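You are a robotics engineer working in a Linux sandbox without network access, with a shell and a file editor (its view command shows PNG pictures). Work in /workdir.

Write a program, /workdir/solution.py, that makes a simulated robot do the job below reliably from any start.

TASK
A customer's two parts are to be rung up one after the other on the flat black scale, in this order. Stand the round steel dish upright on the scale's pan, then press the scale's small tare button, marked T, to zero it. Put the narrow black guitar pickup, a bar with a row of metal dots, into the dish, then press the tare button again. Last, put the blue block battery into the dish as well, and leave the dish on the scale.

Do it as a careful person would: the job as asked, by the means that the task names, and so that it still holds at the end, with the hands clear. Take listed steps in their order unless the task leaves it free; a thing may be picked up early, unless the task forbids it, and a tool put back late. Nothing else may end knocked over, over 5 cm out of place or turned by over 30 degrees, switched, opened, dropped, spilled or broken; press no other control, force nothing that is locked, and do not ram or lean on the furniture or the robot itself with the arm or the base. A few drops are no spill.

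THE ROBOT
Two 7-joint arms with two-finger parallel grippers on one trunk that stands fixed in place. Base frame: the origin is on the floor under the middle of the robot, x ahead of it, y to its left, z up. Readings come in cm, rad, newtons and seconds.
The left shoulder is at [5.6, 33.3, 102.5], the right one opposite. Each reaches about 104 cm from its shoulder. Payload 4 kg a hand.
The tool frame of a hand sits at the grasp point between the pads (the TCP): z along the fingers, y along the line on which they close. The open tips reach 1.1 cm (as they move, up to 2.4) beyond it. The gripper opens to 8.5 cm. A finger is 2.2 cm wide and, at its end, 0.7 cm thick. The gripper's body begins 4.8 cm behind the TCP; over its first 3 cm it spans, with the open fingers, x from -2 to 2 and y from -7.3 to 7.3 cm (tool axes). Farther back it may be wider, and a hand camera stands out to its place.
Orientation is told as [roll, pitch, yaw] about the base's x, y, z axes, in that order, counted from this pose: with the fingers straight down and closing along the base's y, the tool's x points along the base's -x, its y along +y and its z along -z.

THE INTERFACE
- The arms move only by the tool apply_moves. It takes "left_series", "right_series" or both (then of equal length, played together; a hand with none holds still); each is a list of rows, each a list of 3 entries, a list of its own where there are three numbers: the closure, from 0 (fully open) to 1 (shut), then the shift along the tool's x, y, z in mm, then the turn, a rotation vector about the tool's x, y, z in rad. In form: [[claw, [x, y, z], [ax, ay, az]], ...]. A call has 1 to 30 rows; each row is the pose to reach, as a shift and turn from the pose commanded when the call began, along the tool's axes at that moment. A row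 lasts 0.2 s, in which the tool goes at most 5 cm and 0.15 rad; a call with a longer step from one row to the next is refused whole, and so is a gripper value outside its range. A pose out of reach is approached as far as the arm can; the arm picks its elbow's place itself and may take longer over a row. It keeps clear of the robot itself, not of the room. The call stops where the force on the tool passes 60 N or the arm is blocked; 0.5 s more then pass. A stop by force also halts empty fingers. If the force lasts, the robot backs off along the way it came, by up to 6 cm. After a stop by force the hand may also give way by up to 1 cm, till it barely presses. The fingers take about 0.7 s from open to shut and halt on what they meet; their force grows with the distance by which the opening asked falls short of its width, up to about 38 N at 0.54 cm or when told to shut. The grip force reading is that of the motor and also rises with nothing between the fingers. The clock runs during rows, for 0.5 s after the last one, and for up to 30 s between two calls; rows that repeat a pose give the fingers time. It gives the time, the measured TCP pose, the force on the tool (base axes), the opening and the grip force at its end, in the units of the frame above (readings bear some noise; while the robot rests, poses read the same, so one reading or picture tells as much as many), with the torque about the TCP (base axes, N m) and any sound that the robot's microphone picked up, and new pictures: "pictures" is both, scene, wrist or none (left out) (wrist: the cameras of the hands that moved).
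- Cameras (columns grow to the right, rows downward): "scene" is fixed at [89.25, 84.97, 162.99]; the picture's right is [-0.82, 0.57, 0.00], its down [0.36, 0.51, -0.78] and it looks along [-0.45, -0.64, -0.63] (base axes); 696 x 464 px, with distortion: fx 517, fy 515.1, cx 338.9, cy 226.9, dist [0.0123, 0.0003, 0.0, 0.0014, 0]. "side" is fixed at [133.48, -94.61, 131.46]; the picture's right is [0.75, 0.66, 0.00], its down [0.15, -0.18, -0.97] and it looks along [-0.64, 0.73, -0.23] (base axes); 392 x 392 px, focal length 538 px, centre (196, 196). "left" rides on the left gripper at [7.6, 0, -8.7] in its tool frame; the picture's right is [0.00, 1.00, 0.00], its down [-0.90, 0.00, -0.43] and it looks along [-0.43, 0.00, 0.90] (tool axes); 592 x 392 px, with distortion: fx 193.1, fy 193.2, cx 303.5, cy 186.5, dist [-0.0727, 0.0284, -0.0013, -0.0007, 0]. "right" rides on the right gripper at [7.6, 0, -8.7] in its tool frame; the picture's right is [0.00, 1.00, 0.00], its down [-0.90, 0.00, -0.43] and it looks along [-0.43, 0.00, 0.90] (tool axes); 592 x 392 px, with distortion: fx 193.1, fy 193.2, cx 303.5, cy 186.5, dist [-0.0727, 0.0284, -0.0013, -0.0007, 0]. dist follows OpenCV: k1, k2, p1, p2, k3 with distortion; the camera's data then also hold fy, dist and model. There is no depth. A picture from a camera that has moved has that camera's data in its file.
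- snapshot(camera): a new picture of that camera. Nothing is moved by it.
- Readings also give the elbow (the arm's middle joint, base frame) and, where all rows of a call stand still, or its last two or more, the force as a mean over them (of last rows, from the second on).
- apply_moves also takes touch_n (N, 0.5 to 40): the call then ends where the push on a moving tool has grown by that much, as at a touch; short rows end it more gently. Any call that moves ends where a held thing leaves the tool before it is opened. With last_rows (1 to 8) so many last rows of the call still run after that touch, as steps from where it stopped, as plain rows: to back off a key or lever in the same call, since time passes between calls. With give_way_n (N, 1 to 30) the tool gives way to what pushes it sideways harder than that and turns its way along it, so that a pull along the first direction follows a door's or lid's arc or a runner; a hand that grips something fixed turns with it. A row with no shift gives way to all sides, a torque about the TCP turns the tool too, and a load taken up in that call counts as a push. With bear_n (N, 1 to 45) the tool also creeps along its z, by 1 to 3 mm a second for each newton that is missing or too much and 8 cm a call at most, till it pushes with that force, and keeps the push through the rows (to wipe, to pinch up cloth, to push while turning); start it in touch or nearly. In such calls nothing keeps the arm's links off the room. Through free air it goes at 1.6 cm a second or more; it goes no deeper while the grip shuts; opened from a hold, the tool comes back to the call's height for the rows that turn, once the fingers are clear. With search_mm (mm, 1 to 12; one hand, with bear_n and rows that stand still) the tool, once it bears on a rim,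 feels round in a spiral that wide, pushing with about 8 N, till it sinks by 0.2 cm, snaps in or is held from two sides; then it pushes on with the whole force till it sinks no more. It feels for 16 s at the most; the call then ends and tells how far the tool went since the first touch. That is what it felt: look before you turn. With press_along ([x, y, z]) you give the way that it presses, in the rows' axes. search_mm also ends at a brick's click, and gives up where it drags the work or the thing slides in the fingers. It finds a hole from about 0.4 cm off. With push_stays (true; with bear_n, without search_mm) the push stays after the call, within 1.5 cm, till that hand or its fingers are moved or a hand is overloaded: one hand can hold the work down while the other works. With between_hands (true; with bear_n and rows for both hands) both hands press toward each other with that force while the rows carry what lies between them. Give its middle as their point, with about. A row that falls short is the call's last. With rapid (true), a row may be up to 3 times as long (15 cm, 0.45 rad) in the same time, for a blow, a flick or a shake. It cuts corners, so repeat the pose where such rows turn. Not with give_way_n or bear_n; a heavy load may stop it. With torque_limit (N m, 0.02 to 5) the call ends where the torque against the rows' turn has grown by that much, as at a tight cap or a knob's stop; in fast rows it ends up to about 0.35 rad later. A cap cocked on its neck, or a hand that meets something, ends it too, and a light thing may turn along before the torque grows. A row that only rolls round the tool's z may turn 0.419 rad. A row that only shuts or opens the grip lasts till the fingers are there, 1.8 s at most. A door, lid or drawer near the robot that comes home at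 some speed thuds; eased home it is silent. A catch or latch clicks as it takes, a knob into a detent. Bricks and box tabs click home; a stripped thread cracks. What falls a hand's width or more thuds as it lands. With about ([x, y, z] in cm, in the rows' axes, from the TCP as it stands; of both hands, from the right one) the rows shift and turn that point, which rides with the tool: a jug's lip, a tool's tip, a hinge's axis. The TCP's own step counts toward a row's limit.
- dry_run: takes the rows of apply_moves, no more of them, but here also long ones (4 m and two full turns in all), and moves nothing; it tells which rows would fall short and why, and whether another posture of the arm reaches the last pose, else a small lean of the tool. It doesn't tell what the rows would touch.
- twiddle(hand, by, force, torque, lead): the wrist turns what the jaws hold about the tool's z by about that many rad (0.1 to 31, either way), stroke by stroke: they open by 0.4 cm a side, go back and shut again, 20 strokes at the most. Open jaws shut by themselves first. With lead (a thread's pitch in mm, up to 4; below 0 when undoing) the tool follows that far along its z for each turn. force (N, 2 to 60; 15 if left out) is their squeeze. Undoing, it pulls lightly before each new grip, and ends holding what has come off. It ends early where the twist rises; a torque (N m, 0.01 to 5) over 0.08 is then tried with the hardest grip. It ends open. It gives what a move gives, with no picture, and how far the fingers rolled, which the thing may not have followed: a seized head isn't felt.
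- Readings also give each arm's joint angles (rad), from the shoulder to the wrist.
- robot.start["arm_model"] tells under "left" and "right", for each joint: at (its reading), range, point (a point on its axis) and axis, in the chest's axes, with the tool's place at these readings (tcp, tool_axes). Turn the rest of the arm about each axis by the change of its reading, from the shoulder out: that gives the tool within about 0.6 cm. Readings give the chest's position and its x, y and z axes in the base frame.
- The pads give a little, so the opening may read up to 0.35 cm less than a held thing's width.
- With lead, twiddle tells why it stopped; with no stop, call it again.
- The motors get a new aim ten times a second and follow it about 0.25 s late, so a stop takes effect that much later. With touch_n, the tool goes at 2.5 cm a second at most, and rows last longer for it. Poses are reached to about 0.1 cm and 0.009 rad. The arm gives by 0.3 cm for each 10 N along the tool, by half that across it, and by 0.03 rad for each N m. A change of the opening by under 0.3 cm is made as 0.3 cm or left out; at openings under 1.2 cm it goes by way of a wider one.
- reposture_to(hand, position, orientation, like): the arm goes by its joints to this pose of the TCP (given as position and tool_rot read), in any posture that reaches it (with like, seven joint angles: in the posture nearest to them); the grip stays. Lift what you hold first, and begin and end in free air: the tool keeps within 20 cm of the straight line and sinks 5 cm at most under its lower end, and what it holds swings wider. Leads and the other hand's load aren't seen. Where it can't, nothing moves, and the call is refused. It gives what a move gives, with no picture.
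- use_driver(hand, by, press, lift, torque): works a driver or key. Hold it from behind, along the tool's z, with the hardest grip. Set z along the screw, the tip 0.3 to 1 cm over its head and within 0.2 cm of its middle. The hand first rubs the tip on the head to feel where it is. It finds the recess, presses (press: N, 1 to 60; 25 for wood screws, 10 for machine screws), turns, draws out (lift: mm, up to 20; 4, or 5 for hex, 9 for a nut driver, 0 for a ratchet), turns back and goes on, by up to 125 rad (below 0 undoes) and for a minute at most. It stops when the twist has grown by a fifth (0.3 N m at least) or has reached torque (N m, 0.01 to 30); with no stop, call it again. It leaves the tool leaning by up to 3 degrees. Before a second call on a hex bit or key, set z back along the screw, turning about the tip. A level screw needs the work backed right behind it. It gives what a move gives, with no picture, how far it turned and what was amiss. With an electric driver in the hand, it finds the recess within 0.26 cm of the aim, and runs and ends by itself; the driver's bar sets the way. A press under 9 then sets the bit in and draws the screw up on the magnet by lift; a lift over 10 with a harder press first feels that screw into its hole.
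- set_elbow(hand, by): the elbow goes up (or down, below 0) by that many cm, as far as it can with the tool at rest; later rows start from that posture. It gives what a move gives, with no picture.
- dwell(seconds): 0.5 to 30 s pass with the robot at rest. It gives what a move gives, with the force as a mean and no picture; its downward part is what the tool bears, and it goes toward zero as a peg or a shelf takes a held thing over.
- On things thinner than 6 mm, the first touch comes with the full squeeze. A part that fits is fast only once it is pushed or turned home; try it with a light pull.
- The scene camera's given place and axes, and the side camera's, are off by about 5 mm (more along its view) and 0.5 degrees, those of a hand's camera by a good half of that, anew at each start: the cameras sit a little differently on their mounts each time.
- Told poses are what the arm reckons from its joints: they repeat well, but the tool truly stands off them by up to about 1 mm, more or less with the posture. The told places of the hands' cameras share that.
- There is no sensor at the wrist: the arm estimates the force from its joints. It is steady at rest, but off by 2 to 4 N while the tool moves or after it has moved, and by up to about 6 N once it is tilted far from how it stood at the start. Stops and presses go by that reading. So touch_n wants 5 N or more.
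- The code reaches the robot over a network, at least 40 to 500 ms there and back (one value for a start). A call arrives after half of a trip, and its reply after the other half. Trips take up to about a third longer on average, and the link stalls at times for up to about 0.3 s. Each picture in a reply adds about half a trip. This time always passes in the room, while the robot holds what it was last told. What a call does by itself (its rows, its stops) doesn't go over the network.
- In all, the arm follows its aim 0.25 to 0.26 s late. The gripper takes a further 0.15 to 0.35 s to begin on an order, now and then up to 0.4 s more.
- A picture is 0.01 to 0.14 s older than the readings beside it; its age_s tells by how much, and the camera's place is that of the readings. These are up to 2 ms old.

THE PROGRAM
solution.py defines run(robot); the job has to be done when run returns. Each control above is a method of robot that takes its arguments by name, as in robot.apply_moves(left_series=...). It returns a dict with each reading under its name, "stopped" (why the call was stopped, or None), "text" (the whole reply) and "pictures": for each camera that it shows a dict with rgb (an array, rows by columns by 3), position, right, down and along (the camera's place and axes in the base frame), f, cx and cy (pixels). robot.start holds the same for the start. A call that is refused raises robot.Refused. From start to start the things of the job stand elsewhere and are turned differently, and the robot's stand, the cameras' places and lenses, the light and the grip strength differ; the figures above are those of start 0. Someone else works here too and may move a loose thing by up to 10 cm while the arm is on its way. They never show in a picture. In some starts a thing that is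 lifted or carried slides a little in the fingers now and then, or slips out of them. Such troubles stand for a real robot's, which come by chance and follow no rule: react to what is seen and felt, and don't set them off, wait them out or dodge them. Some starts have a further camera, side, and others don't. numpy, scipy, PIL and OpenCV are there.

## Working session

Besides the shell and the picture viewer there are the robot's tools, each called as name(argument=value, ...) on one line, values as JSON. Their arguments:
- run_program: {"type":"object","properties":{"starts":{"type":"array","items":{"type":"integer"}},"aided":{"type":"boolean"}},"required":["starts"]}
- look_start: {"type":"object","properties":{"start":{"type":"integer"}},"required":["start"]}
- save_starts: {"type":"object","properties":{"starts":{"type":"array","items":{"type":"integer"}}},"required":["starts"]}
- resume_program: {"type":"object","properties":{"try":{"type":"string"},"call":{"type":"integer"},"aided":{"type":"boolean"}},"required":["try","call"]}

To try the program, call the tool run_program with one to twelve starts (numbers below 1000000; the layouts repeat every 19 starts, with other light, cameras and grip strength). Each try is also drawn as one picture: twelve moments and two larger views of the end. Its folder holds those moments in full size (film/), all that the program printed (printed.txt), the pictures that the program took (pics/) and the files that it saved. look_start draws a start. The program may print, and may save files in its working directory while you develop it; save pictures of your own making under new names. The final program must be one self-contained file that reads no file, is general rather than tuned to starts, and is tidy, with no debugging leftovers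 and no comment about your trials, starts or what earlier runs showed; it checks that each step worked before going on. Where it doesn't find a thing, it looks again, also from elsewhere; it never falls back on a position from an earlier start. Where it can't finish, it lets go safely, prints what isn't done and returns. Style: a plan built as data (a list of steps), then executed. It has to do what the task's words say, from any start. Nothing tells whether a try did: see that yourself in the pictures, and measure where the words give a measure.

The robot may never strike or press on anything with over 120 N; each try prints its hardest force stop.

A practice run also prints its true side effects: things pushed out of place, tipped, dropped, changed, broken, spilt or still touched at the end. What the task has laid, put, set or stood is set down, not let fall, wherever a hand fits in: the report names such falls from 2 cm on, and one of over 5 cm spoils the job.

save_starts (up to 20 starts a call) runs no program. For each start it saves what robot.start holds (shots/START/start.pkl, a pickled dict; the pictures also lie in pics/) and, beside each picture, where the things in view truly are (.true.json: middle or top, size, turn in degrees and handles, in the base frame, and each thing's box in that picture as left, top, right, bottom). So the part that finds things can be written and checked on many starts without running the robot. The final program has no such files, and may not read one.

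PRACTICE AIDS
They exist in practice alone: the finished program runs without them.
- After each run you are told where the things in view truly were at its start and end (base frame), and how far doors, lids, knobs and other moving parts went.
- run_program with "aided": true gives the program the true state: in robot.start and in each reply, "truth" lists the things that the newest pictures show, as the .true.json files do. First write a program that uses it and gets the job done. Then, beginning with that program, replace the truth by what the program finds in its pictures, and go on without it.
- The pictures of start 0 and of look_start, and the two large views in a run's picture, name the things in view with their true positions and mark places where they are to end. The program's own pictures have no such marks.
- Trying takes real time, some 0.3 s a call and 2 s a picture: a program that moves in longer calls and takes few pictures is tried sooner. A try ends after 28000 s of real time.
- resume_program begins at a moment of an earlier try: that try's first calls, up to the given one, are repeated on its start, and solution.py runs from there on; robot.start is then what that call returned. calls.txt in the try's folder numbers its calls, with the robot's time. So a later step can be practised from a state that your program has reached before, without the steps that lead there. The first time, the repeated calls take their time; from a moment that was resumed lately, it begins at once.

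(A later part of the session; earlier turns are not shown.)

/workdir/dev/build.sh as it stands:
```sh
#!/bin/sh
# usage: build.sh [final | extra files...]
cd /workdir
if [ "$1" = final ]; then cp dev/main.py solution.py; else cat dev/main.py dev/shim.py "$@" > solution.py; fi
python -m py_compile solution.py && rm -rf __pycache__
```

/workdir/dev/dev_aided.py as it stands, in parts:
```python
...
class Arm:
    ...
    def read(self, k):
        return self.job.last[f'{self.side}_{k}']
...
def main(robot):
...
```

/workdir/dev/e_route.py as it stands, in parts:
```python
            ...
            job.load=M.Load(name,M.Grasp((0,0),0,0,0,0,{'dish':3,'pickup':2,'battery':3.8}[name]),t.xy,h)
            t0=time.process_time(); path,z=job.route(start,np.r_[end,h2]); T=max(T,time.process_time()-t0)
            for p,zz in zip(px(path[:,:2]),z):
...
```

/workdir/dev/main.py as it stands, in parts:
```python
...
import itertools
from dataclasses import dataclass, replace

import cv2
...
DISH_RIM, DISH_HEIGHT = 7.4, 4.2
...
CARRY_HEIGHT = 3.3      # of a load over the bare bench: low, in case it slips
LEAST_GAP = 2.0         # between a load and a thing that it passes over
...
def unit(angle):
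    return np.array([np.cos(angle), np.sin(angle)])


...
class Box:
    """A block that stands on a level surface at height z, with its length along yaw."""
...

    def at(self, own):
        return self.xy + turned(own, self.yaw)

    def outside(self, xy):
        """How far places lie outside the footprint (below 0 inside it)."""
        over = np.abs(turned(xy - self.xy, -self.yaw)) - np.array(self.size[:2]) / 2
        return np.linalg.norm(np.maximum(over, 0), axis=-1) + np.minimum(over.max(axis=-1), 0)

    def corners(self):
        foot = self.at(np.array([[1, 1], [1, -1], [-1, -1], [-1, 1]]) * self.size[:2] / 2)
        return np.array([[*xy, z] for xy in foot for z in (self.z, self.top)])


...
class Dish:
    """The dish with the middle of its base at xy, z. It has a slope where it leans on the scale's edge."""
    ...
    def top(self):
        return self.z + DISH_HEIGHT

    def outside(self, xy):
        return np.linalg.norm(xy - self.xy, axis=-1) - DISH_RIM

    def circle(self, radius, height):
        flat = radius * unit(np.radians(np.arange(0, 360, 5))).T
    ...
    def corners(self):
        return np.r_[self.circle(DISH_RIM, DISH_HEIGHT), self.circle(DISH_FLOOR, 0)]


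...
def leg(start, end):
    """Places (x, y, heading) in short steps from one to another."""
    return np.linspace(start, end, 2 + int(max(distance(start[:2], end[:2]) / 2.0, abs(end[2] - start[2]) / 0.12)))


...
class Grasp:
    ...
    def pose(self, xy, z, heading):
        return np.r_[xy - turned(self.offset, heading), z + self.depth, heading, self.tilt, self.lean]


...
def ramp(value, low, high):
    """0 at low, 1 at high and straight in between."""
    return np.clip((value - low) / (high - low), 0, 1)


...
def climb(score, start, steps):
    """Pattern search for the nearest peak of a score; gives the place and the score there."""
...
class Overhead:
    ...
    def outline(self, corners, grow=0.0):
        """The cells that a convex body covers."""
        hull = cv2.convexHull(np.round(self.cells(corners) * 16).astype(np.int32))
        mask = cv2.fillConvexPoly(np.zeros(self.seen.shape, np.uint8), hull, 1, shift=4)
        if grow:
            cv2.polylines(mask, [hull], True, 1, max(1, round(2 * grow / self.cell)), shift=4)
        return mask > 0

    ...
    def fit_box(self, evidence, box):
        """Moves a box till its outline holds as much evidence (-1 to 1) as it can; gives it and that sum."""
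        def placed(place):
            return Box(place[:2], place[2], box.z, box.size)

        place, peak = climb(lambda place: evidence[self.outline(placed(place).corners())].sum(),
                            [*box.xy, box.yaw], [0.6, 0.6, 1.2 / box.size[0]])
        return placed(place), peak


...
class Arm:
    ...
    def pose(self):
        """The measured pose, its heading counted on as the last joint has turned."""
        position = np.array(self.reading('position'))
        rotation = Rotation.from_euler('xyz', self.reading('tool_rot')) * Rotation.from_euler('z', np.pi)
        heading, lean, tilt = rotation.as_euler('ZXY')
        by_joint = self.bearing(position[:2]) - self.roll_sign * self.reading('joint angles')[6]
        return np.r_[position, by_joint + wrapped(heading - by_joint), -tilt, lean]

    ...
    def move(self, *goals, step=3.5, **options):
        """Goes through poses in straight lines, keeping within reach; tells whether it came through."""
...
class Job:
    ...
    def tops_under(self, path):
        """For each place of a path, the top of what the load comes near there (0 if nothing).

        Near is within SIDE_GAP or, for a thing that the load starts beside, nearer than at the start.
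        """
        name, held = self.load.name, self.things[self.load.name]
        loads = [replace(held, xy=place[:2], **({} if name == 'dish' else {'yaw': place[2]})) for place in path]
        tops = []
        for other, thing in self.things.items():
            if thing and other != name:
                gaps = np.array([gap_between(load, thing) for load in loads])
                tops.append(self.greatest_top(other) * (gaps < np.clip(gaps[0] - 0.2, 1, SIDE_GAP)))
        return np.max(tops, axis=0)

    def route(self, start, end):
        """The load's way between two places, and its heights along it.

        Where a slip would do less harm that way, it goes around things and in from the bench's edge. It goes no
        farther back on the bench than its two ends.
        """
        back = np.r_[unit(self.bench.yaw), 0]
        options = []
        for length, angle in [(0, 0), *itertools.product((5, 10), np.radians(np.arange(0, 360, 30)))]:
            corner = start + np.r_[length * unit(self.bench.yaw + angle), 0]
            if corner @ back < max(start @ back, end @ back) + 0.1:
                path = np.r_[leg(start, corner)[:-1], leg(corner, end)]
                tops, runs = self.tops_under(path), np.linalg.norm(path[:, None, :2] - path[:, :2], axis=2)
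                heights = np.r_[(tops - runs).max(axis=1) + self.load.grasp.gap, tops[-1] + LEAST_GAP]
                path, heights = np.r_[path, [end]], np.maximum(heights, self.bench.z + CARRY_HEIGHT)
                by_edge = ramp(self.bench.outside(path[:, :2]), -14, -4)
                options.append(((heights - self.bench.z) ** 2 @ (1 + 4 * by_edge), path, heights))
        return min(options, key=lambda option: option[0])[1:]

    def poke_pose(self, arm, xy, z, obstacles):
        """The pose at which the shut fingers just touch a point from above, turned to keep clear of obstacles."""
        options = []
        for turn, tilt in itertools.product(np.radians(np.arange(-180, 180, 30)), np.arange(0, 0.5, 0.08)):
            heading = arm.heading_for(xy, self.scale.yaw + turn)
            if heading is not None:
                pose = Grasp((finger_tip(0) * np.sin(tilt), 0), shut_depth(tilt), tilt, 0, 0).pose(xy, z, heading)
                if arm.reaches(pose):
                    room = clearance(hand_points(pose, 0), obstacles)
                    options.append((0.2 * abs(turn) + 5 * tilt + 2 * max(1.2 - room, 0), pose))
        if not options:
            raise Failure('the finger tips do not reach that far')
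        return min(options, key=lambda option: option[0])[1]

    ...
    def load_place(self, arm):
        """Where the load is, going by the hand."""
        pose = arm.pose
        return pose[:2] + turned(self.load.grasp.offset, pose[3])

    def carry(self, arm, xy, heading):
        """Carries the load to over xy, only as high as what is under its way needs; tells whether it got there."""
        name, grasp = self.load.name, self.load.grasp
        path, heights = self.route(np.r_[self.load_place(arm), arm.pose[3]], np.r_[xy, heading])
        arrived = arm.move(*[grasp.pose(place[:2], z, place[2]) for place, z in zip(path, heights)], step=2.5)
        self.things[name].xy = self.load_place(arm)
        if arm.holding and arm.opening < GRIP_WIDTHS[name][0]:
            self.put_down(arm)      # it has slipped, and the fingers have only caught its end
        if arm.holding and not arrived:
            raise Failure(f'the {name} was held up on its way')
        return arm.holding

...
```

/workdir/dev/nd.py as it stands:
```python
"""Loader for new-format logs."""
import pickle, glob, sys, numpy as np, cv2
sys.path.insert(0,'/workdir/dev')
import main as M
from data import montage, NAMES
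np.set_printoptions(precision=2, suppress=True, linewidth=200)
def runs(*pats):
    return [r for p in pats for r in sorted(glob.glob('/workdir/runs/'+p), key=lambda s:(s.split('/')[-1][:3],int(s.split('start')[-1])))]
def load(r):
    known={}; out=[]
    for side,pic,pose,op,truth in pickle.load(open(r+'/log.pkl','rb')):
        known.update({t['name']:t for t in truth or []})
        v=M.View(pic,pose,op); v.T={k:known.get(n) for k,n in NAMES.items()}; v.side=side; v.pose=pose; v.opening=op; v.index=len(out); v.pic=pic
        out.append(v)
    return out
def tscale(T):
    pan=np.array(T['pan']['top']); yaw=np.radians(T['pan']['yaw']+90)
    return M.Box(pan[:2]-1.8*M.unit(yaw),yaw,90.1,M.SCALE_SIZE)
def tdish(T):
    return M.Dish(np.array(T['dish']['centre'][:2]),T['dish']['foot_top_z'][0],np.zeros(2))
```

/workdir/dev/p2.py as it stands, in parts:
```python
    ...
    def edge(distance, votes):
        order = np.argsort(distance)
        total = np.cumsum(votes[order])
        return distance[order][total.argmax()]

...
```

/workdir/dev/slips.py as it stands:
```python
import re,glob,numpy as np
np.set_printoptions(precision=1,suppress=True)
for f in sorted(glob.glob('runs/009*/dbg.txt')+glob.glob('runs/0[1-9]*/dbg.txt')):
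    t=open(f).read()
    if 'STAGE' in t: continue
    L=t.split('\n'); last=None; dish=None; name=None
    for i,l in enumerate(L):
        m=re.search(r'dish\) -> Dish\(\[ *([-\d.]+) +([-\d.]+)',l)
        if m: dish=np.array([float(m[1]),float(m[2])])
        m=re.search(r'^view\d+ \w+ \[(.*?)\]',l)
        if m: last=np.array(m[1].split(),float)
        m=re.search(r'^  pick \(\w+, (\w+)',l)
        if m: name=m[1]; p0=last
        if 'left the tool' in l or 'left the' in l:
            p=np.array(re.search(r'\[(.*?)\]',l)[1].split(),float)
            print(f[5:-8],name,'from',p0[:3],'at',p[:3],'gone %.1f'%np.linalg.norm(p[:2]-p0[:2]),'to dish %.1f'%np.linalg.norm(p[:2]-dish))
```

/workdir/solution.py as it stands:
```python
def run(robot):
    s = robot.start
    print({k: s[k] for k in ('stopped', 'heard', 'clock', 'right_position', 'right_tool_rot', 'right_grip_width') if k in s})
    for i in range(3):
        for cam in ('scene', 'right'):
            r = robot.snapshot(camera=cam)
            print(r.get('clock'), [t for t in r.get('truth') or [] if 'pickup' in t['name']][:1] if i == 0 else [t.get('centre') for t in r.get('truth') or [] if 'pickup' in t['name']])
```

View /workdir/view/a.png

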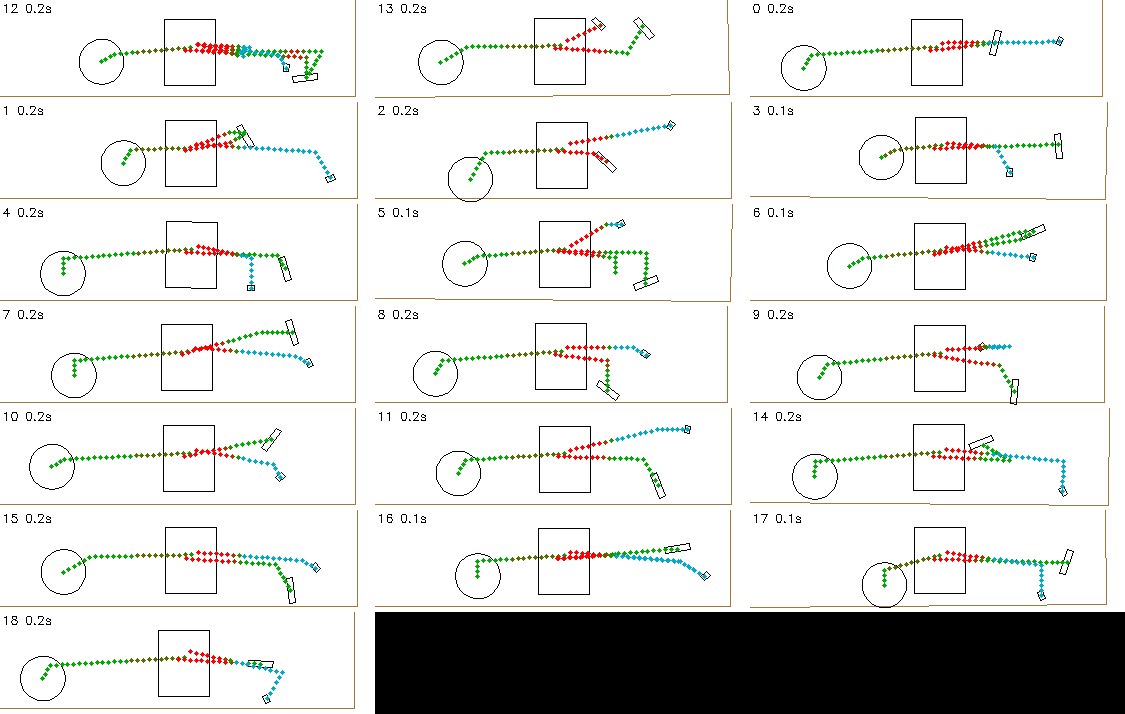

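```bash
cd /workdir; python - <<'EOF'
s=open('dev/main.py').read()
old=s[s.index("        back = np.r_[unit(self.bench.yaw), 0]"):s.index("    def poke_pose(self")]
new='''        back = unit(self.bench.yaw)
        shifts = [length * unit(self.bench.yaw + angle)
                  for length in (5, 10) for angle in np.radians(np.arange(0, 360, 30))]
        bends = [start[:2] + shift for shift in [0, *shifts]]
        bends = [xy for xy in bends if xy @ back < max(start[:2] @ back, end[:2] @ back) + 0.1]
        options = []
        for xy, heading in itertools.product(bends, (start[2], end[2])):
            path = np.r_[leg(start, np.r_[xy, heading])[:-1], leg(np.r_[xy, heading], end)]
            tops, runs = self.tops_under(path), np.linalg.norm(path[:, None, :2] - path[:, :2], axis=2)
            heights = np.r_[(tops - runs).max(axis=1) + self.load.grasp.gap, tops[-1] + LEAST_GAP]
            path, heights = np.r_[path, [end]], np.maximum(heights, self.bench.z + CARRY_HEIGHT)
            by_edge = ramp(self.bench.outside(path[:, :2]), -14, -4)
            options.append(((heights - self.bench.z) ** 2 @ (1 + 4 * by_edge), path, heights))
        return min(options, key=lambda option: option[0])[1:]

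'''
open('dev/main.py','w').write(s.replace(old,new))
EOF
awk 'length>120' dev/main.py; sed -i "s/job.route(start,np.r_\[end,h2\]); T=/job.route(start,np.r_[end,h2]); print(k,name,len(path),'turn %.1f'%(h2-h),'first' if abs(path[len(path)-5,2]-h2)<1e-6 else 'last',end='; '); T=/" dev/e_route.py; python dev/e_route.py '024_start3033' '024_start3015' '026*' '021*' '020*' | cut -c1-900
```

```text
12 dish 18 turn -0.4 last; 12 pickup 32 turn 1.9 last; 12 battery 19 turn 0.4 last; 13 dish 23 turn -0.6 last; 13 pickup 23 turn -0.2 first; 13 battery 9 turn -0.2 last; 0 dish 26 turn -0.7 last; 0 pickup 14 turn 0.8 last; 0 battery 23 turn 1.1 last; 1 dish 15 turn -0.3 last; 1 pickup 13 turn -0.1 last; 1 pickup 13 turn 0.0 last; 1 battery 27 turn 1.6 last; 2 dish 20 turn -0.4 last; 2 pickup 11 turn -0.4 last; 2 battery 20 turn 1.1 last; 3 dish 13 turn -0.2 last; 3 pickup 24 turn 0.2 last; 3 battery 15 turn 0.5 last; 4 dish 27 turn -0.6 last; 4 pickup 21 turn 0.2 last; 4 battery 18 turn -1.3 last; 5 dish 20 turn -0.5 last; 5 pickup 23 turn 1.6 last; 5 pickup 15 turn 1.1 last; 5 battery 12 turn -0.1 last; 6 dish 18 turn -0.4 last; 6 pickup 20 turn 1.7 last; 6 pickup 19 turn 1.5 last; 6 battery 18 turn 0.7 last; 7 dish 24 turn -0.6 last; 7 pickup 22 turn 0.1 last; 7 battery 22 turn 0.0 las
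```

View /workdir/view/a.png

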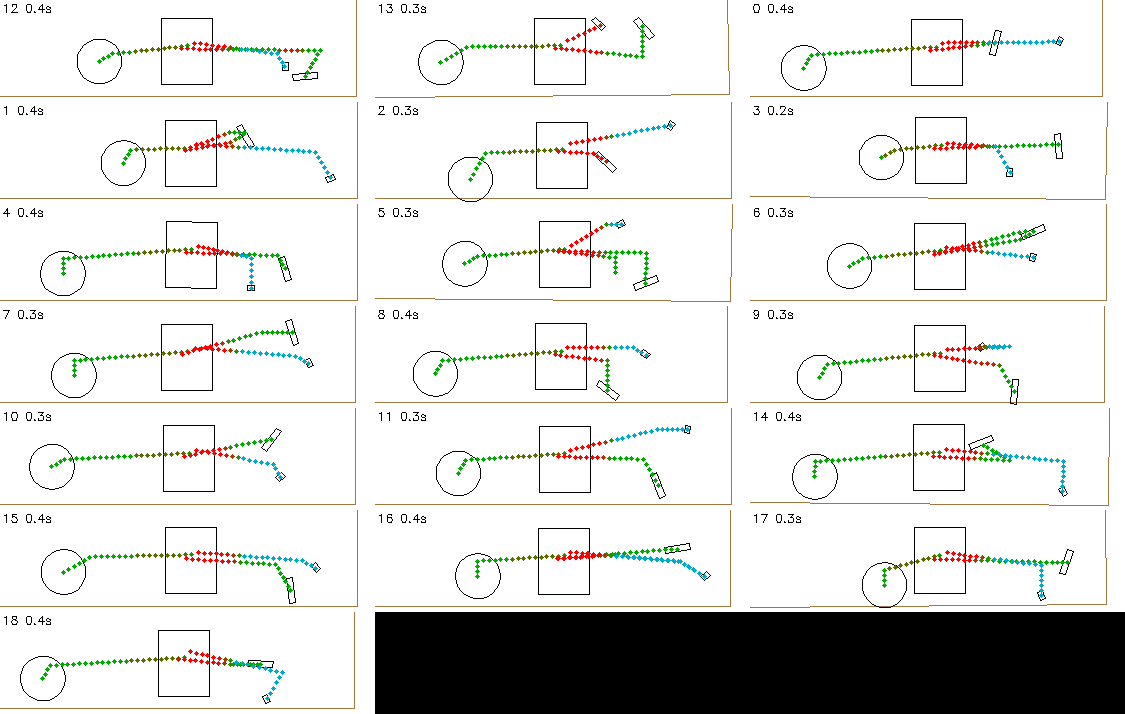

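```bash
cd /workdir; python - <<'EOF'
s=open('dev/main.py').read()
old=s[s.index("    def route(self"):s.index("    def poke_pose(self")]
new='''    def route(self, start, end):
        """The load's way between two places, and its heights along it.

        Where a slip would do less harm that way, it bends around things and in from the bench's edge. It goes no
        farther back on the bench than its two ends.
        """
        back = np.r_[unit(self.bench.yaw), 0]
        options = []
        for length, angle in [(0, 0), *itertools.product((5, 10), np.radians(np.arange(0, 360, 30)))]:
            bend = start + np.r_[length * unit(self.bench.yaw + angle), 0]
            if bend @ back < max(start @ back, end @ back) + 0.1:
                path = np.r_[leg(start, bend)[:-1], leg(bend, end)]
                tops, runs = self.tops_under(path), np.linalg.norm(path[:, None, :2] - path[:, :2], axis=2)
                heights = np.maximum((tops - runs).max(axis=1) + self.load.grasp.gap, self.bench.z + CARRY_HEIGHT)
                harm = (heights - self.bench.z) ** 2 * (1 + 4 * ramp(self.bench.outside(path[:, :2]), -14, -4))
                last = max(tops[-1] + LEAST_GAP, self.bench.z + CARRY_HEIGHT)
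                options.append(((harm[:-1] + harm[1:]) @ runs.diagonal(1), [*zip(path, heights), (end, last)]))
        return min(options, key=lambda option: option[0])[1]

'''
s=s.replace(old,new)
old=s[s.index("        path, heights = self.route("):s.index("        self.things[name].xy = self.load_place(arm)")]
s=s.replace(old,'''        stops = self.route(np.r_[self.load_place(arm), arm.pose[3]], np.r_[xy, heading])
        arrived = arm.move(*[grasp.pose(place[:2], z, place[2]) for place, z in stops], step=2.5)
''')
s=s.replace('''"""The load's way between two places, and its heights along it.''','''"""The load's way between two places (x, y, heading), as pairs of a place and the load's height there.''')
open('dev/main.py','w').write(s)
EOF
awk 'length>120' dev/main.py; sed -i "s/path,z=job.route(start,np.r_\[end,h2\]); print.*end='; '); T=/path,z=map(np.array,zip(*job.route(start,np.r_[end,h2]))); T=/" dev/e_route.py; python dev/e_route.py '024_start3033' '024_start3015' '026*' '021*' '020*' | cut -c1-900
```

```text
(no output)
```

View /workdir/view/a.png

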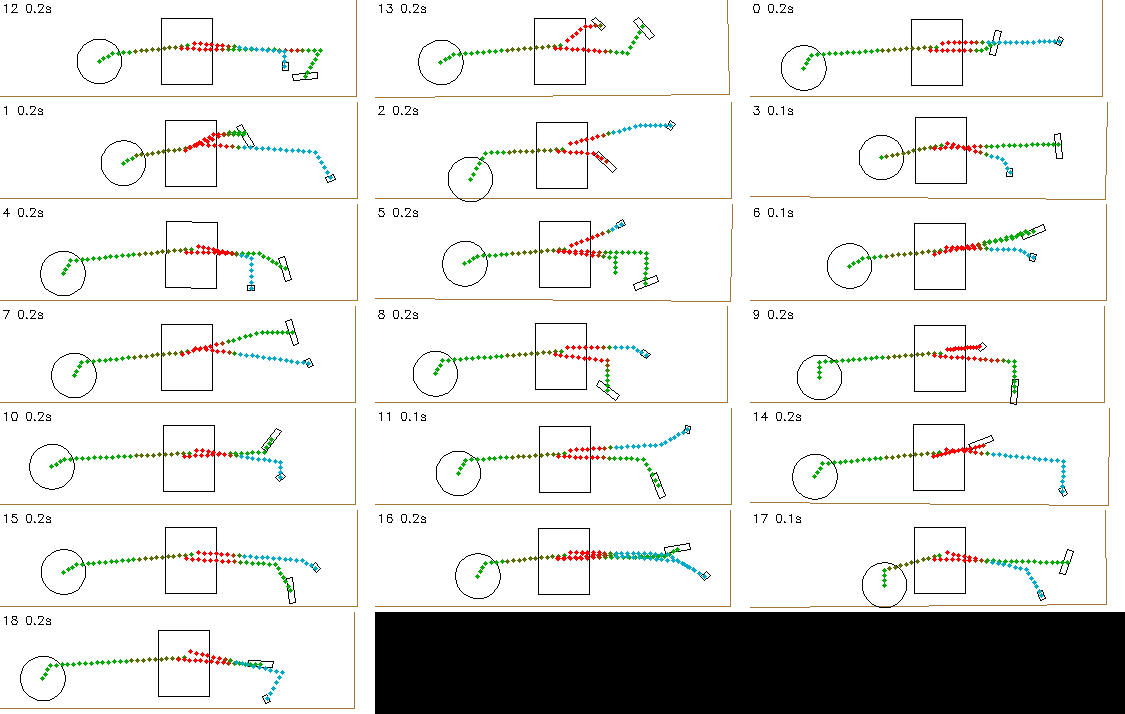

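```bash
cd /workdir; sh dev/build.sh; wc -l solution.py
```

```text
1217 solution.py
```

run_program(starts=[6016,6017,6013,6006,6012,6002,6003,6008,6018,6009])

```text
start 6016: the program ran to its end; ended at 193 s after 90 calls; force stops 0; side effects: none; picture: runs/030_start6016/film.png
truly, at the start (base frame, cm): steel parts dish middle [64.9, 24.4, 92.2], turned 9.0 degrees; kitchen scale pan top [69.8, -5.0, 91.9], turned -90.0 degrees; kitchen scale tare button middle [59.4, -10.5, 92.0], slid to -0.0 (shut 0.0, open 0.2); spare guitar pickup middle [59.5, -44.2, 90.9], turned -84.0 degrees; block battery middle [62.7, -37.3, 92.5], turned 177.0 degrees; kitchen scale middle [68.0, -5.0, 91.0], turned -90.0 degrees
truly, at the end (base frame, cm): steel parts dish middle [70.0, -5.4, 94.0], turned -12.0 degrees; kitchen scale pan top [69.8, -5.0, 91.9], turned -90.0 degrees; kitchen scale tare button middle [59.4, -10.5, 92.0], slid to -0.0 (shut 0.0, open 0.2); spare guitar pickup middle [68.2, -3.7, 94.1], turned 23.0 degrees; block battery middle [70.8, -7.8, 95.7], turned -157.0 degrees; kitchen scale middle [68.0, -5.0, 91.0], turned -90.0 degrees; loose guitar neck middle [82.4, 46.5, 91.2], turned -89.0 degrees
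truly, parts that move: kitchen scale tare button slides from 0 (shut) to 2 (open) mm: -0 at the start, -0 to 1.5 on the way, -0 at the end; white jig wire turns from -8 (shut) to 22 (open) degrees: 12 at the start, 12 to 12 on the way, 12 at the end
Done: both parts are in the dish on the scale, which was tared before each.

start 6017: the program ran to its end; ended at 162 s after 91 calls; force stops 0; side effects: none; picture: runs/030_start6017/film.png
truly, at the start (base frame, cm): steel parts dish middle [64.3, 44.9, 92.2], turned 5.0 degrees; kitchen scale pan top [69.8, 5.0, 91.9], turned -90.0 degrees; kitchen scale tare button middle [59.4, -0.5, 92.0], slid to -0.0 (shut 0.0, open 0.2); spare guitar pickup middle [75.8, -22.2, 90.9], turned -135.0 degrees; block battery middle [76.0, -8.2, 92.5], turned -139.0 degrees; kitchen scale middle [68.0, 5.0, 91.0], turned -90.0 degrees
truly, at the end (base frame, cm): steel parts dish middle [69.7, 4.7, 94.0], turned -36.0 degrees; kitchen scale pan top [69.8, 5.0, 91.9], turned -90.0 degrees; kitchen scale tare button middle [59.4, -0.5, 92.0], slid to -0.0 (shut 0.0, open 0.2); spare guitar pickup middle [68.4, 6.2, 94.1], turned -150.0 degrees; block battery middle [71.4, 2.1, 95.7], turned -149.0 degrees; kitchen scale middle [68.0, 5.0, 91.0], turned -90.0 degrees
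truly, parts that move: kitchen scale tare button slides from 0 (shut) to 2 (open) mm: -0 at the start, -0 to 1.6 on the way, -0 at the end; white jig wire turns from -8 (shut) to 22 (open) degrees: 12 at the start, 12 to 12 on the way, 12 at the end
Done: both parts are in the dish on the scale, which was tared before each.

start 6013: the program ran to its end; ended at 164 s after 90 calls; force stops 0; side effects: none; picture: runs/030_start6013/film.png
truly, at the start (base frame, cm): steel parts dish middle [61.4, 40.0, 92.2], turned 27.0 degrees; kitchen scale pan top [69.8, 0.0, 91.9], turned -90.0 degrees; kitchen scale tare button middle [59.4, -5.5, 92.0], slid to -0.0 (shut 0.0, open 0.2); spare guitar pickup middle [57.3, -25.5, 90.9], turned -4.0 degrees; block battery middle [71.8, -13.7, 92.5], turned 134.0 degrees; kitchen scale middle [68.0, 0.0, 91.0], turned -90.0 degrees
truly, at the end (base frame, cm): steel parts dish middle [69.7, -0.1, 94.0], turned -12.0 degrees; kitchen scale pan top [69.8, 0.0, 91.9], turned -90.0 degrees; kitchen scale tare button middle [59.4, -5.5, 92.0], slid to -0.0 (shut 0.0, open 0.2); spare guitar pickup middle [69.1, 1.7, 94.1], turned 27.0 degrees; block battery middle [71.3, -2.6, 95.7], turned -153.0 degrees; loose guitar neck middle [82.4, 51.5, 91.2], turned -89.0 degrees
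truly, parts that move: kitchen scale tare button slides from 0 (shut) to 2 (open) mm: -0 at the start, -0 to 1.5 on the way, -0 at the end; white jig wire turns from -8 (shut) to 22 (open) degrees: 12 at the start, 12 to 12 on the way, 12 at the end
Done: both parts are in the dish on the scale, which was tared before each.

start 6006: the program ran to its end; ended at 169 s after 98 calls; force stops 0; side effects: none; picture: runs/030_start6006/film.png
truly, at the start (base frame, cm): steel parts dish middle [54.8, 25.8, 92.2], turned 8.0 degrees; kitchen scale pan top [64.8, -5.0, 91.9], turned -90.0 degrees; kitchen scale tare button middle [54.4, -10.5, 92.0], slid to -0.0 (shut 0.0, open 0.2); spare guitar pickup middle [60.6, -19.6, 90.9], turned 45.0 degrees; block battery middle [72.4, -40.9, 92.5], turned -39.0 degrees; kitchen scale middle [63.0, -5.0, 91.0], turned -90.0 degrees
truly, at the end (base frame, cm): steel parts dish middle [64.7, -5.2, 94.0], turned -20.0 degrees; kitchen scale pan top [64.8, -5.0, 91.9], turned -90.0 degrees; kitchen scale tare button middle [54.4, -10.5, 92.0], slid to -0.0 (shut 0.0, open 0.2); spare guitar pickup middle [63.4, -3.7, 94.1], turned 25.0 degrees; block battery middle [65.5, -7.6, 95.7], turned 25.0 degrees; loose guitar neck middle [77.4, 46.5, 91.2], turned -89.0 degrees; kitchen scale middle [63.0, -5.0, 91.0], turned -90.0 degrees; sanding block middle [83.0, -25.0, 91.6], turned -18.0 degrees; white jig wire middle [84.9, 21.3, 92.0], turned to 12.0 degrees (shut -8.0, open 22.0); potentiometer wiring jig middle [86.5, 25.0, 91.6], turned -81.0 degrees
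truly, parts that move: kitchen scale tare button slides from 0 (shut) to 2 (open) mm: -0 at the start, -0 to 1.5 on the way, -0 at the end; white jig wire turns from -8 (shut) to 22 (open) degrees: 12 at the start, 12 to 12 on the way, 12 at the end
Done: both parts are in the dish on the scale, which was tared before each.

start 6012: the program ran to its end; ended at 213 s after 114 calls; force stops 0; side effects: none; picture: runs/030_start6012/film.png
truly, at the start (base frame, cm): steel parts dish middle [62.3, 46.8, 92.2], turned -27.0 degrees; kitchen scale pan top [69.8, 5.0, 91.9], turned -90.0 degrees; kitchen scale tare button middle [59.4, -0.5, 92.0], slid to -0.0 (shut 0.0, open 0.2); spare guitar pickup middle [56.8, -10.5, 90.9], turned -128.0 degrees; block battery middle [68.7, -23.4, 92.5], turned -122.0 degrees; kitchen scale middle [68.0, 5.0, 91.0], turned -90.0 degrees
truly, at the end (base frame, cm): steel parts dish middle [69.5, 5.1, 94.0], turned -65.0 degrees; kitchen scale pan top [69.8, 5.0, 91.9], turned -90.0 degrees; kitchen scale tare button middle [59.4, -0.5, 92.0], slid to -0.0 (shut 0.0, open 0.2); spare guitar pickup middle [68.3, 7.1, 94.1], turned -149.0 degrees; block battery middle [71.1, 3.0, 95.7], turned -149.0 degrees; kitchen scale middle [68.0, 5.0, 91.0], turned -90.0 degrees
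truly, parts that move: kitchen scale tare button slides from 0 (shut) to 2 (open) mm: -0 at the start, -0 to 1.5 on the way, -0 at the end; white jig wire turns from -8 (shut) to 22 (open) degrees: 12 at the start, 12 to 12 on the way, 12 at the end
Done: both parts are in the dish on the scale, which was tared before each.

start 6002: the program ran to its end; ended at 170 s after 88 calls; force stops 0; side effects: none; picture: runs/030_start6002/film.png
truly, at the start (base frame, cm): steel parts dish middle [54.8, 13.3, 92.2], turned -2.0 degrees; kitchen scale pan top [64.8, -5.0, 91.9], turned -90.0 degrees; kitchen scale tare button middle [54.4, -10.5, 92.0], slid to -0.0 (shut 0.0, open 0.2); spare guitar pickup middle [62.8, -47.6, 90.9], turned -18.0 degrees; block battery middle [51.5, -39.0, 92.5], turned 20.0 degrees; kitchen scale middle [63.0, -5.0, 91.0], turned -90.0 degrees
truly, at the end (base frame, cm): steel parts dish middle [65.0, -5.4, 94.0], turned -13.0 degrees; kitchen scale pan top [64.8, -5.0, 91.9], turned -90.0 degrees; kitchen scale tare button middle [54.4, -10.5, 92.0], slid to -0.0 (shut 0.0, open 0.2); spare guitar pickup middle [64.5, -4.5, 94.1], turned 34.0 degrees; block battery middle [66.2, -7.6, 95.7], turned -43.0 degrees; loose guitar neck middle [77.4, 46.5, 91.2], turned -89.0 degrees; kitchen scale middle [63.0, -5.0, 91.0], turned -90.0 degrees; sanding block middle [83.0, -25.0, 91.6], turned -18.0 degrees; white jig wire middle [84.9, 21.3, 92.0], turned to 12.0 degrees (shut -8.0, open 22.0); potentiometer wiring jig middle [86.5, 25.0, 91.6], turned -81.0 degrees
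truly, parts that move: kitchen scale tare button slides from 0 (shut) to 2 (open) mm: -0 at the start, -0 to 1.6 on the way, -0 at the end; white jig wire turns from -8 (shut) to 22 (open) degrees: 12 at the start, 12 to 12 on the way, 12 at the end
Done: both parts are in the dish on the scale, which was tared before each.

start 6003: the program ran to its end; ended at 158 s after 90 calls; force stops 0; side effects: none; picture: runs/030_start6003/film.png
truly, at the start (base frame, cm): steel parts dish middle [63.0, 52.2, 92.2], turned -27.0 degrees; kitchen scale pan top [69.8, 5.0, 91.9], turned -90.0 degrees; kitchen scale tare button middle [59.4, -0.5, 92.0], slid to -0.0 (shut 0.0, open 0.2); spare guitar pickup middle [67.0, -20.2, 90.9], turned 88.0 degrees; block battery middle [55.5, -22.5, 92.5], turned 15.0 degrees; kitchen scale middle [68.0, 5.0, 91.0], turned -90.0 degrees
truly, at the end (base frame, cm): steel parts dish middle [70.3, 5.3, 94.0], turned -64.0 degrees; kitchen scale pan top [69.8, 5.0, 91.9], turned -90.0 degrees; kitchen scale tare button middle [59.4, -0.5, 92.0], slid to -0.0 (shut 0.0, open 0.2); spare guitar pickup middle [68.9, 6.8, 94.1], turned 30.0 degrees; block battery middle [72.1, 3.1, 95.7], turned 31.0 degrees; kitchen scale middle [68.0, 5.0, 91.0], turned -90.0 degrees
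truly, parts that move: kitchen scale tare button slides from 0 (shut) to 2 (open) mm: -0 at the start, -0 to 1.4 on the way, -0 at the end; white jig wire turns from -8 (shut) to 22 (open) degrees: 12 at the start, 12 to 12 on the way, 12 at the end
Done: both parts are in the dish on the scale, which was tared before each.

start 6008: the program ran to its end; ended at 171 s after 90 calls; force stops 0; side effects: none; picture: runs/030_start6008/film.png
truly, at the start (base frame, cm): steel parts dish middle [68.4, 47.4, 92.2], turned -95.0 degrees; kitchen scale pan top [69.8, 0.0, 91.9], turned -90.0 degrees; kitchen scale tare button middle [59.4, -5.5, 92.0], slid to -0.0 (shut 0.0, open 0.2); spare guitar pickup middle [63.4, -31.5, 90.9], turned -163.0 degrees; block battery middle [56.8, -20.2, 92.5], turned -78.0 degrees; kitchen scale middle [68.0, 0.0, 91.0], turned -90.0 degrees
truly, at the end (base frame, cm): steel parts dish middle [70.2, -0.2, 94.0], turned -132.0 degrees; kitchen scale pan top [69.8, 0.0, 91.9], turned -90.0 degrees; kitchen scale tare button middle [59.4, -5.5, 92.0], slid to -0.0 (shut 0.0, open 0.2); spare guitar pickup middle [69.1, 1.7, 94.1], turned -153.0 degrees; block battery middle [71.6, -2.5, 95.7], turned -153.0 degrees; loose guitar neck middle [82.4, 51.5, 91.2], turned -89.0 degrees
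truly, parts that move: kitchen scale tare button slides from 0 (shut) to 2 (open) mm: -0 at the start, -0 to 1.5 on the way, -0 at the end; white jig wire turns from -8 (shut) to 22 (open) degrees: 12 at the start, 12 to 12 on the way, 12 at the end
Done: both parts are in the dish on the scale, which was tared before each.

start 6018: the program ran to its end; ended at 184 s after 90 calls; force stops 0; side effects: none; picture: runs/030_start6018/film.png
truly, at the start (base frame, cm): steel parts dish middle [62.0, 41.1, 92.2], turned 158.0 degrees; kitchen scale pan top [69.8, 0.0, 91.9], turned -90.0 degrees; kitchen scale tare button middle [59.4, -5.5, 92.0], slid to -0.0 (shut 0.0, open 0.2); spare guitar pickup middle [73.2, -14.5, 90.9], turned -68.0 degrees; block battery middle [57.5, -41.0, 92.5], turned -149.0 degrees; kitchen scale middle [68.0, 0.0, 91.0], turned -90.0 degrees
truly, at the end (base frame, cm): steel parts dish middle [69.9, -0.1, 94.0], turned 121.0 degrees; kitchen scale pan top [69.8, 0.0, 91.9], turned -90.0 degrees; kitchen scale tare button middle [59.4, -5.5, 92.0], slid to -0.0 (shut 0.0, open 0.2); spare guitar pickup middle [68.7, 1.5, 94.1], turned 27.0 degrees; block battery middle [70.7, -2.5, 95.7], turned -152.0 degrees; loose guitar neck middle [82.4, 51.5, 91.2], turned -89.0 degrees
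truly, parts that move: kitchen scale tare button slides from 0 (shut) to 2 (open) mm: -0 at the start, -0 to 1.5 on the way, -0 at the end; white jig wire turns from -8 (shut) to 22 (open) degrees: 12 at the start, 12 to 12 on the way, 12 at the end
Done: both parts are in the dish on the scale, which was tared before each.

start 6009: the program ran to its end; ended at 154 s after 89 calls; force stops 0; side effects: none; picture: runs/030_start6009/film.png
truly, at the start (base frame, cm): steel parts dish middle [64.9, 28.2, 92.2], turned 129.0 degrees; kitchen scale pan top [69.8, -5.0, 91.9], turned -90.0 degrees; kitchen scale tare button middle [59.4, -10.5, 92.0], slid to -0.0 (shut 0.0, open 0.2); spare guitar pickup middle [59.0, -32.3, 90.9], turned -69.0 degrees; block battery middle [78.4, -23.9, 92.5], turned -64.0 degrees; kitchen scale middle [68.0, -5.0, 91.0], turned -90.0 degrees
truly, at the end (base frame, cm): steel parts dish middle [70.2, -4.4, 94.0], turned 108.0 degrees; kitchen scale pan top [69.8, -5.0, 91.9], turned -90.0 degrees; kitchen scale tare button middle [59.4, -10.5, 92.0], slid to -0.0 (shut 0.0, open 0.2); spare guitar pickup middle [69.1, -2.6, 94.1], turned 24.0 degrees; block battery middle [71.4, -6.7, 95.7], turned -66.0 degrees; kitchen scale middle [68.0, -5.0, 91.0], turned -90.0 degrees; loose guitar neck middle [82.4, 46.5, 91.2], turned -89.0 degrees
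truly, parts that move: kitchen scale tare button slides from 0 (shut) to 2 (open) mm: -0 at the start, -0 to 1.5 on the way, -0 at the end; white jig wire turns from -8 (shut) to 22 (open) degrees: 12 at the start, 12 to 12 on the way, 12 at the end
Done: both parts are in the dish on the scale, which was tared before each.
```

```bash
cd /workdir; python dev/brief.py '030*' | sed 's/STOP\[[^]]*\]/ST/g; s/@[0-9]*//g' | cut -c1-260; python dev/slips.py | grep '^030'
```

```text
030_start6002 | surve | stand no-scal(3) f0.03 pick f1.19 | tare f1.00 click t3.00 | put_i r8.8 f0.05 pick ST DROP t4.05 w+ | tare f1.01 click t3.00 | put_i r18.3 f0.06 pick f1.66 t4.30 w+ | check t4.25
030_start6003 | surve | stand f0.08 pick f1.25 | tare f1.10 click t2.95 | put_i r3.8 f0.03 pick f1.21 t3.95 w+ | tare f1.00 click t2.95 | put_i r13.2 f0.06 pick f1.26 t4.15 w+ | check t4.15
030_start6006 | surve | stand f0.09 pick f1.37 | tare f1.07 click t2.85 | put_i r2.4 GONE PICK-NO no-scal(15) r7.2 f0.07 pick f1.24 t3.90 w+ | tare f1.01 click t2.85 | put_i r20.6 f0.09 pick f1.25 t4.05 w+ | check t4.10
030_start6008 | surve no-batt(1) | stand f0.07 pick f1.25 | tare f1.06 click t3.10 | put_i r4.4 f0.08 pick f1.26 t4.10 w+ | tare f1.02 click t3.05 | put_i no-scal(20) r9.7 f0.06 pick f1.56 t4.30 w+ | check t4.30
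030_start6009 | surve | stand f0.06 pick f1.31 | tare f1.19 click t3.05 | put_i r13.3 f0.09 pick f1.27 t4.00 w+ | tare f0.98 click t3.00 | put_i no-scal(20) r5.3 f0.08 pick f1.26 t4.25 w+ | check t4.25
030_start6012 | surve | stand f0.06 pick f1.01 | tare f1.05 click t2.95 | put_i no-scal(12) r4.3 f0.03 GONE PICK-NO no-scal(15) r5.1 f0.05 pick ST DROP r2.9 f0.07 pick f1.26 t4.00 w+ | tare f1.02 click t3.00 | put_i r16.3 f0.04 pick f1.22 t4.20 w+ | check t4.2
030_start6013 | surve | stand f0.10 pick f1.29 | tare f1.12 click t2.95 | put_i r9.6 f0.03 pick f1.26 t3.95 w+ | tare f1.00 click t2.95 | put_i r1.1 f0.06 pick f1.35 t4.15 w+ | check t4.10
030_start6016 | surve | stand f0.04 pick f1.32 | tare f1.16 click t2.95 | put_i r3.2 f0.08 pick f1.34 t3.95 w+ | tare f1.00 click t2.95 | put_i r16.2 f0.02 pick f1.34 t4.20 w+ | check t4.15
030_start6017 | surve | stand f0.11 pick f1.27 | tare f1.06 click t2.90 | put_i r8.9 f0.16 pick f1.21 t3.90 w+ | tare f0.97 click t2.90 | put_i no-scal(20) r1.2 f0.09 pick f1.72 t4.10 w+ | check t4.10
030_start6018 | surve | stand f0.04 pick f1.36 | tare f1.04 click t2.90 | put_i r1.6 f0.08 pick f1.34 t3.95 w+ | tare f1.03 click t2.95 | put_i r26.5 f0.10 pick f1.17 t4.10 w+ | check t4.10
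030_start6002 pickup from [ 63.  -47.4  92.7] at [ 64.   -3.4 100.6] gone 43.9 to dish 2.1
030_start6012 pickup from [ 59.9 -17.1  92.9] at [ 65.7 -10.   98.2] gone 9.2 to dish 15.2
```

```bash
cd /workdir; grep -B7 -A12 'left the tool' runs/030_start6002/dbg.txt | grep -v 'fit_' | cut -c1-200; grep -B2 'left the tool' runs/0[123]*/dbg.txt | grep 'left the tool' | grep -v '019_\|022_\|023_' | sed -E 's/runs\/([0-9]+_start[0-9]+).*(left|right) ([0-9]+) \[.*stopped in row ([0-9]+).*/\4\/\3/' | tr '\n' ' '
```

```text
  feel_to (right) -> 0.05
view14 right [ 62.95 -47.35  92.71  -0.33   0.05   0.  ] 5.0 []
  still_there (right, pickup) -> True
    right 1 [ 62.95 -47.37  92.73  -0.33   0.05   0.  ] w 1.81 F [-0.1, -0.2, 2.6]   
  pick (right, pickup) -> True
  spot_in_dish (right, pickup) -> ([64.07 -3.41], 0.44)
    right 6 [ 64.04  -3.42 100.62   0.44   0.05  -0.01] w 0.0 F [0.5, -0.9, 2.5] STOP stopped in row 6 (right hand): the held thing left the tool; the commanded  
  carry (right, [64.07 -3.41]) -> False
    right 1 [ 58.75  -6.12 103.03   0.48   0.44   0.  ] w 8.53 F [-0.4, 1.5, 1.2]   
view15 right [ 58.75  -6.12 103.03   0.48   0.44   0.  ] 8.53 []
  find (view15, dish) -> Dish([64.9  -5.46] z91.80 [0. 0.])
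  find (view15, scale) -> Box([62.66 -4.85] y0 z90.00 (22.0, 17.0, 1.8))
  find (view15, dish) -> Dish([64.9  -5.46] z91.80 [0. 0.])
8/18 17/22 22/22 6/21 15/22 6/18 11/14 6/8 9/18 11/19 13/22 4/22 6/22 15/22 8/22 9/22 8/21 9/22 12/21 7/16 7/16 7/22 6/22 5/21 5/22 13/22 8/14 6/13 5/16 10/21 6/22 6/6 10/20 
```

```bash
cd /workdir; python - <<'EOF'
s=open('dev/main.py').read()
def rep(old,new):
    global s
    assert s.count(old)==1, old
    s=s.replace(old,new)
rep("from dataclasses import dataclass, replace\n","from dataclasses import dataclass\n")
rep('''    def at(self, own):
''','''    def placed(self, place):
        """The same box at a place (x, y, yaw)."""
        return Box(place[:2], place[2], self.z, self.size)

    def at(self, own):
''')
rep('''        return self.z + DISH_HEIGHT

''','''        return self.z + DISH_HEIGHT

    def placed(self, place):
        return Dish(place[:2], self.z, self.slope)

''')
rep('''        def placed(place):
            return Box(place[:2], place[2], box.z, box.size)

        place, peak = climb(lambda place: evidence[self.outline(placed(place).corners())].sum(),
''','''        place, peak = climb(lambda place: evidence[self.outline(box.placed(place).corners())].sum(),
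''')
rep("        return placed(place), peak\n","        return box.placed(place), peak\n")
rep('''        name, held = self.load.name, self.things[self.load.name]
        loads = [replace(held, xy=place[:2], **({} if name == 'dish' else {'yaw': place[2]})) for place in path]
        tops = []
''','''        name, tops = self.load.name, []
        loads = [self.things[name].placed(place) for place in path]
''')
open('dev/main.py','w').write(s)
EOF
awk 'length>120' dev/main.py; sh dev/build.sh final; cmp solution.py dev/main.py && echo final; python dev/e_route.py '030_start6016' && sed -n '/def tops_under/,/def poke_pose/p' solution.py
```

```text
final
    def tops_under(self, path):
        """For each place of a path, the top of what the load comes near there (0 if nothing).

        Near is within SIDE_GAP or, for a thing that the load starts beside, nearer than at the start.
        """
        name, tops = self.load.name, []
        loads = [self.things[name].placed(place) for place in path]
        for other, thing in self.things.items():
            if thing and other != name:
                gaps = np.array([gap_between(load, thing) for load in loads])
                tops.append(self.greatest_top(other) * (gaps < np.clip(gaps[0] - 0.2, 1, SIDE_GAP)))
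        return np.max(tops, axis=0)

    def route(self, start, end):
        """The load's way between two places (x, y, heading), as pairs of a place and the load's height there.

        Where a slip would do less harm that way, it bends around things and in from the bench's edge. It goes no
        farther back on the bench than its two ends.
        """
        back = np.r_[unit(self.bench.yaw), 0]
        options = []
        for length, angle in [(0, 0), *itertools.product((5, 10), np.radians(np.arange(0, 360, 30)))]:
            bend = start + np.r_[length * unit(self.bench.yaw + angle), 0]
            if bend @ back < max(start @ back, end @ back) + 0.1:
                path = np.r_[leg(start, bend)[:-1], leg(bend, end)]
                tops, runs = self.tops_under(path), np.linalg.norm(path[:, None, :2] - path[:, :2], axis=2)
                heights = np.maximum((tops - runs).max(axis=1) + self.load.grasp.gap, self.bench.z + CARRY_HEIGHT)
                harm = (heights - self.bench.z) ** 2 * (1 + 4 * ramp(self.bench.outside(path[:, :2]), -14, -4))
                last = max(tops[-1] + LEAST_GAP, self.bench.z + CARRY_HEIGHT)
                options.append(((harm[:-1] + harm[1:]) @ runs.diagonal(1), [*zip(path, heights), (end, last)]))
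        return min(options, key=lambda option: option[0])[1]

    def poke_pose(self, arm, xy, z, obstacles):
```

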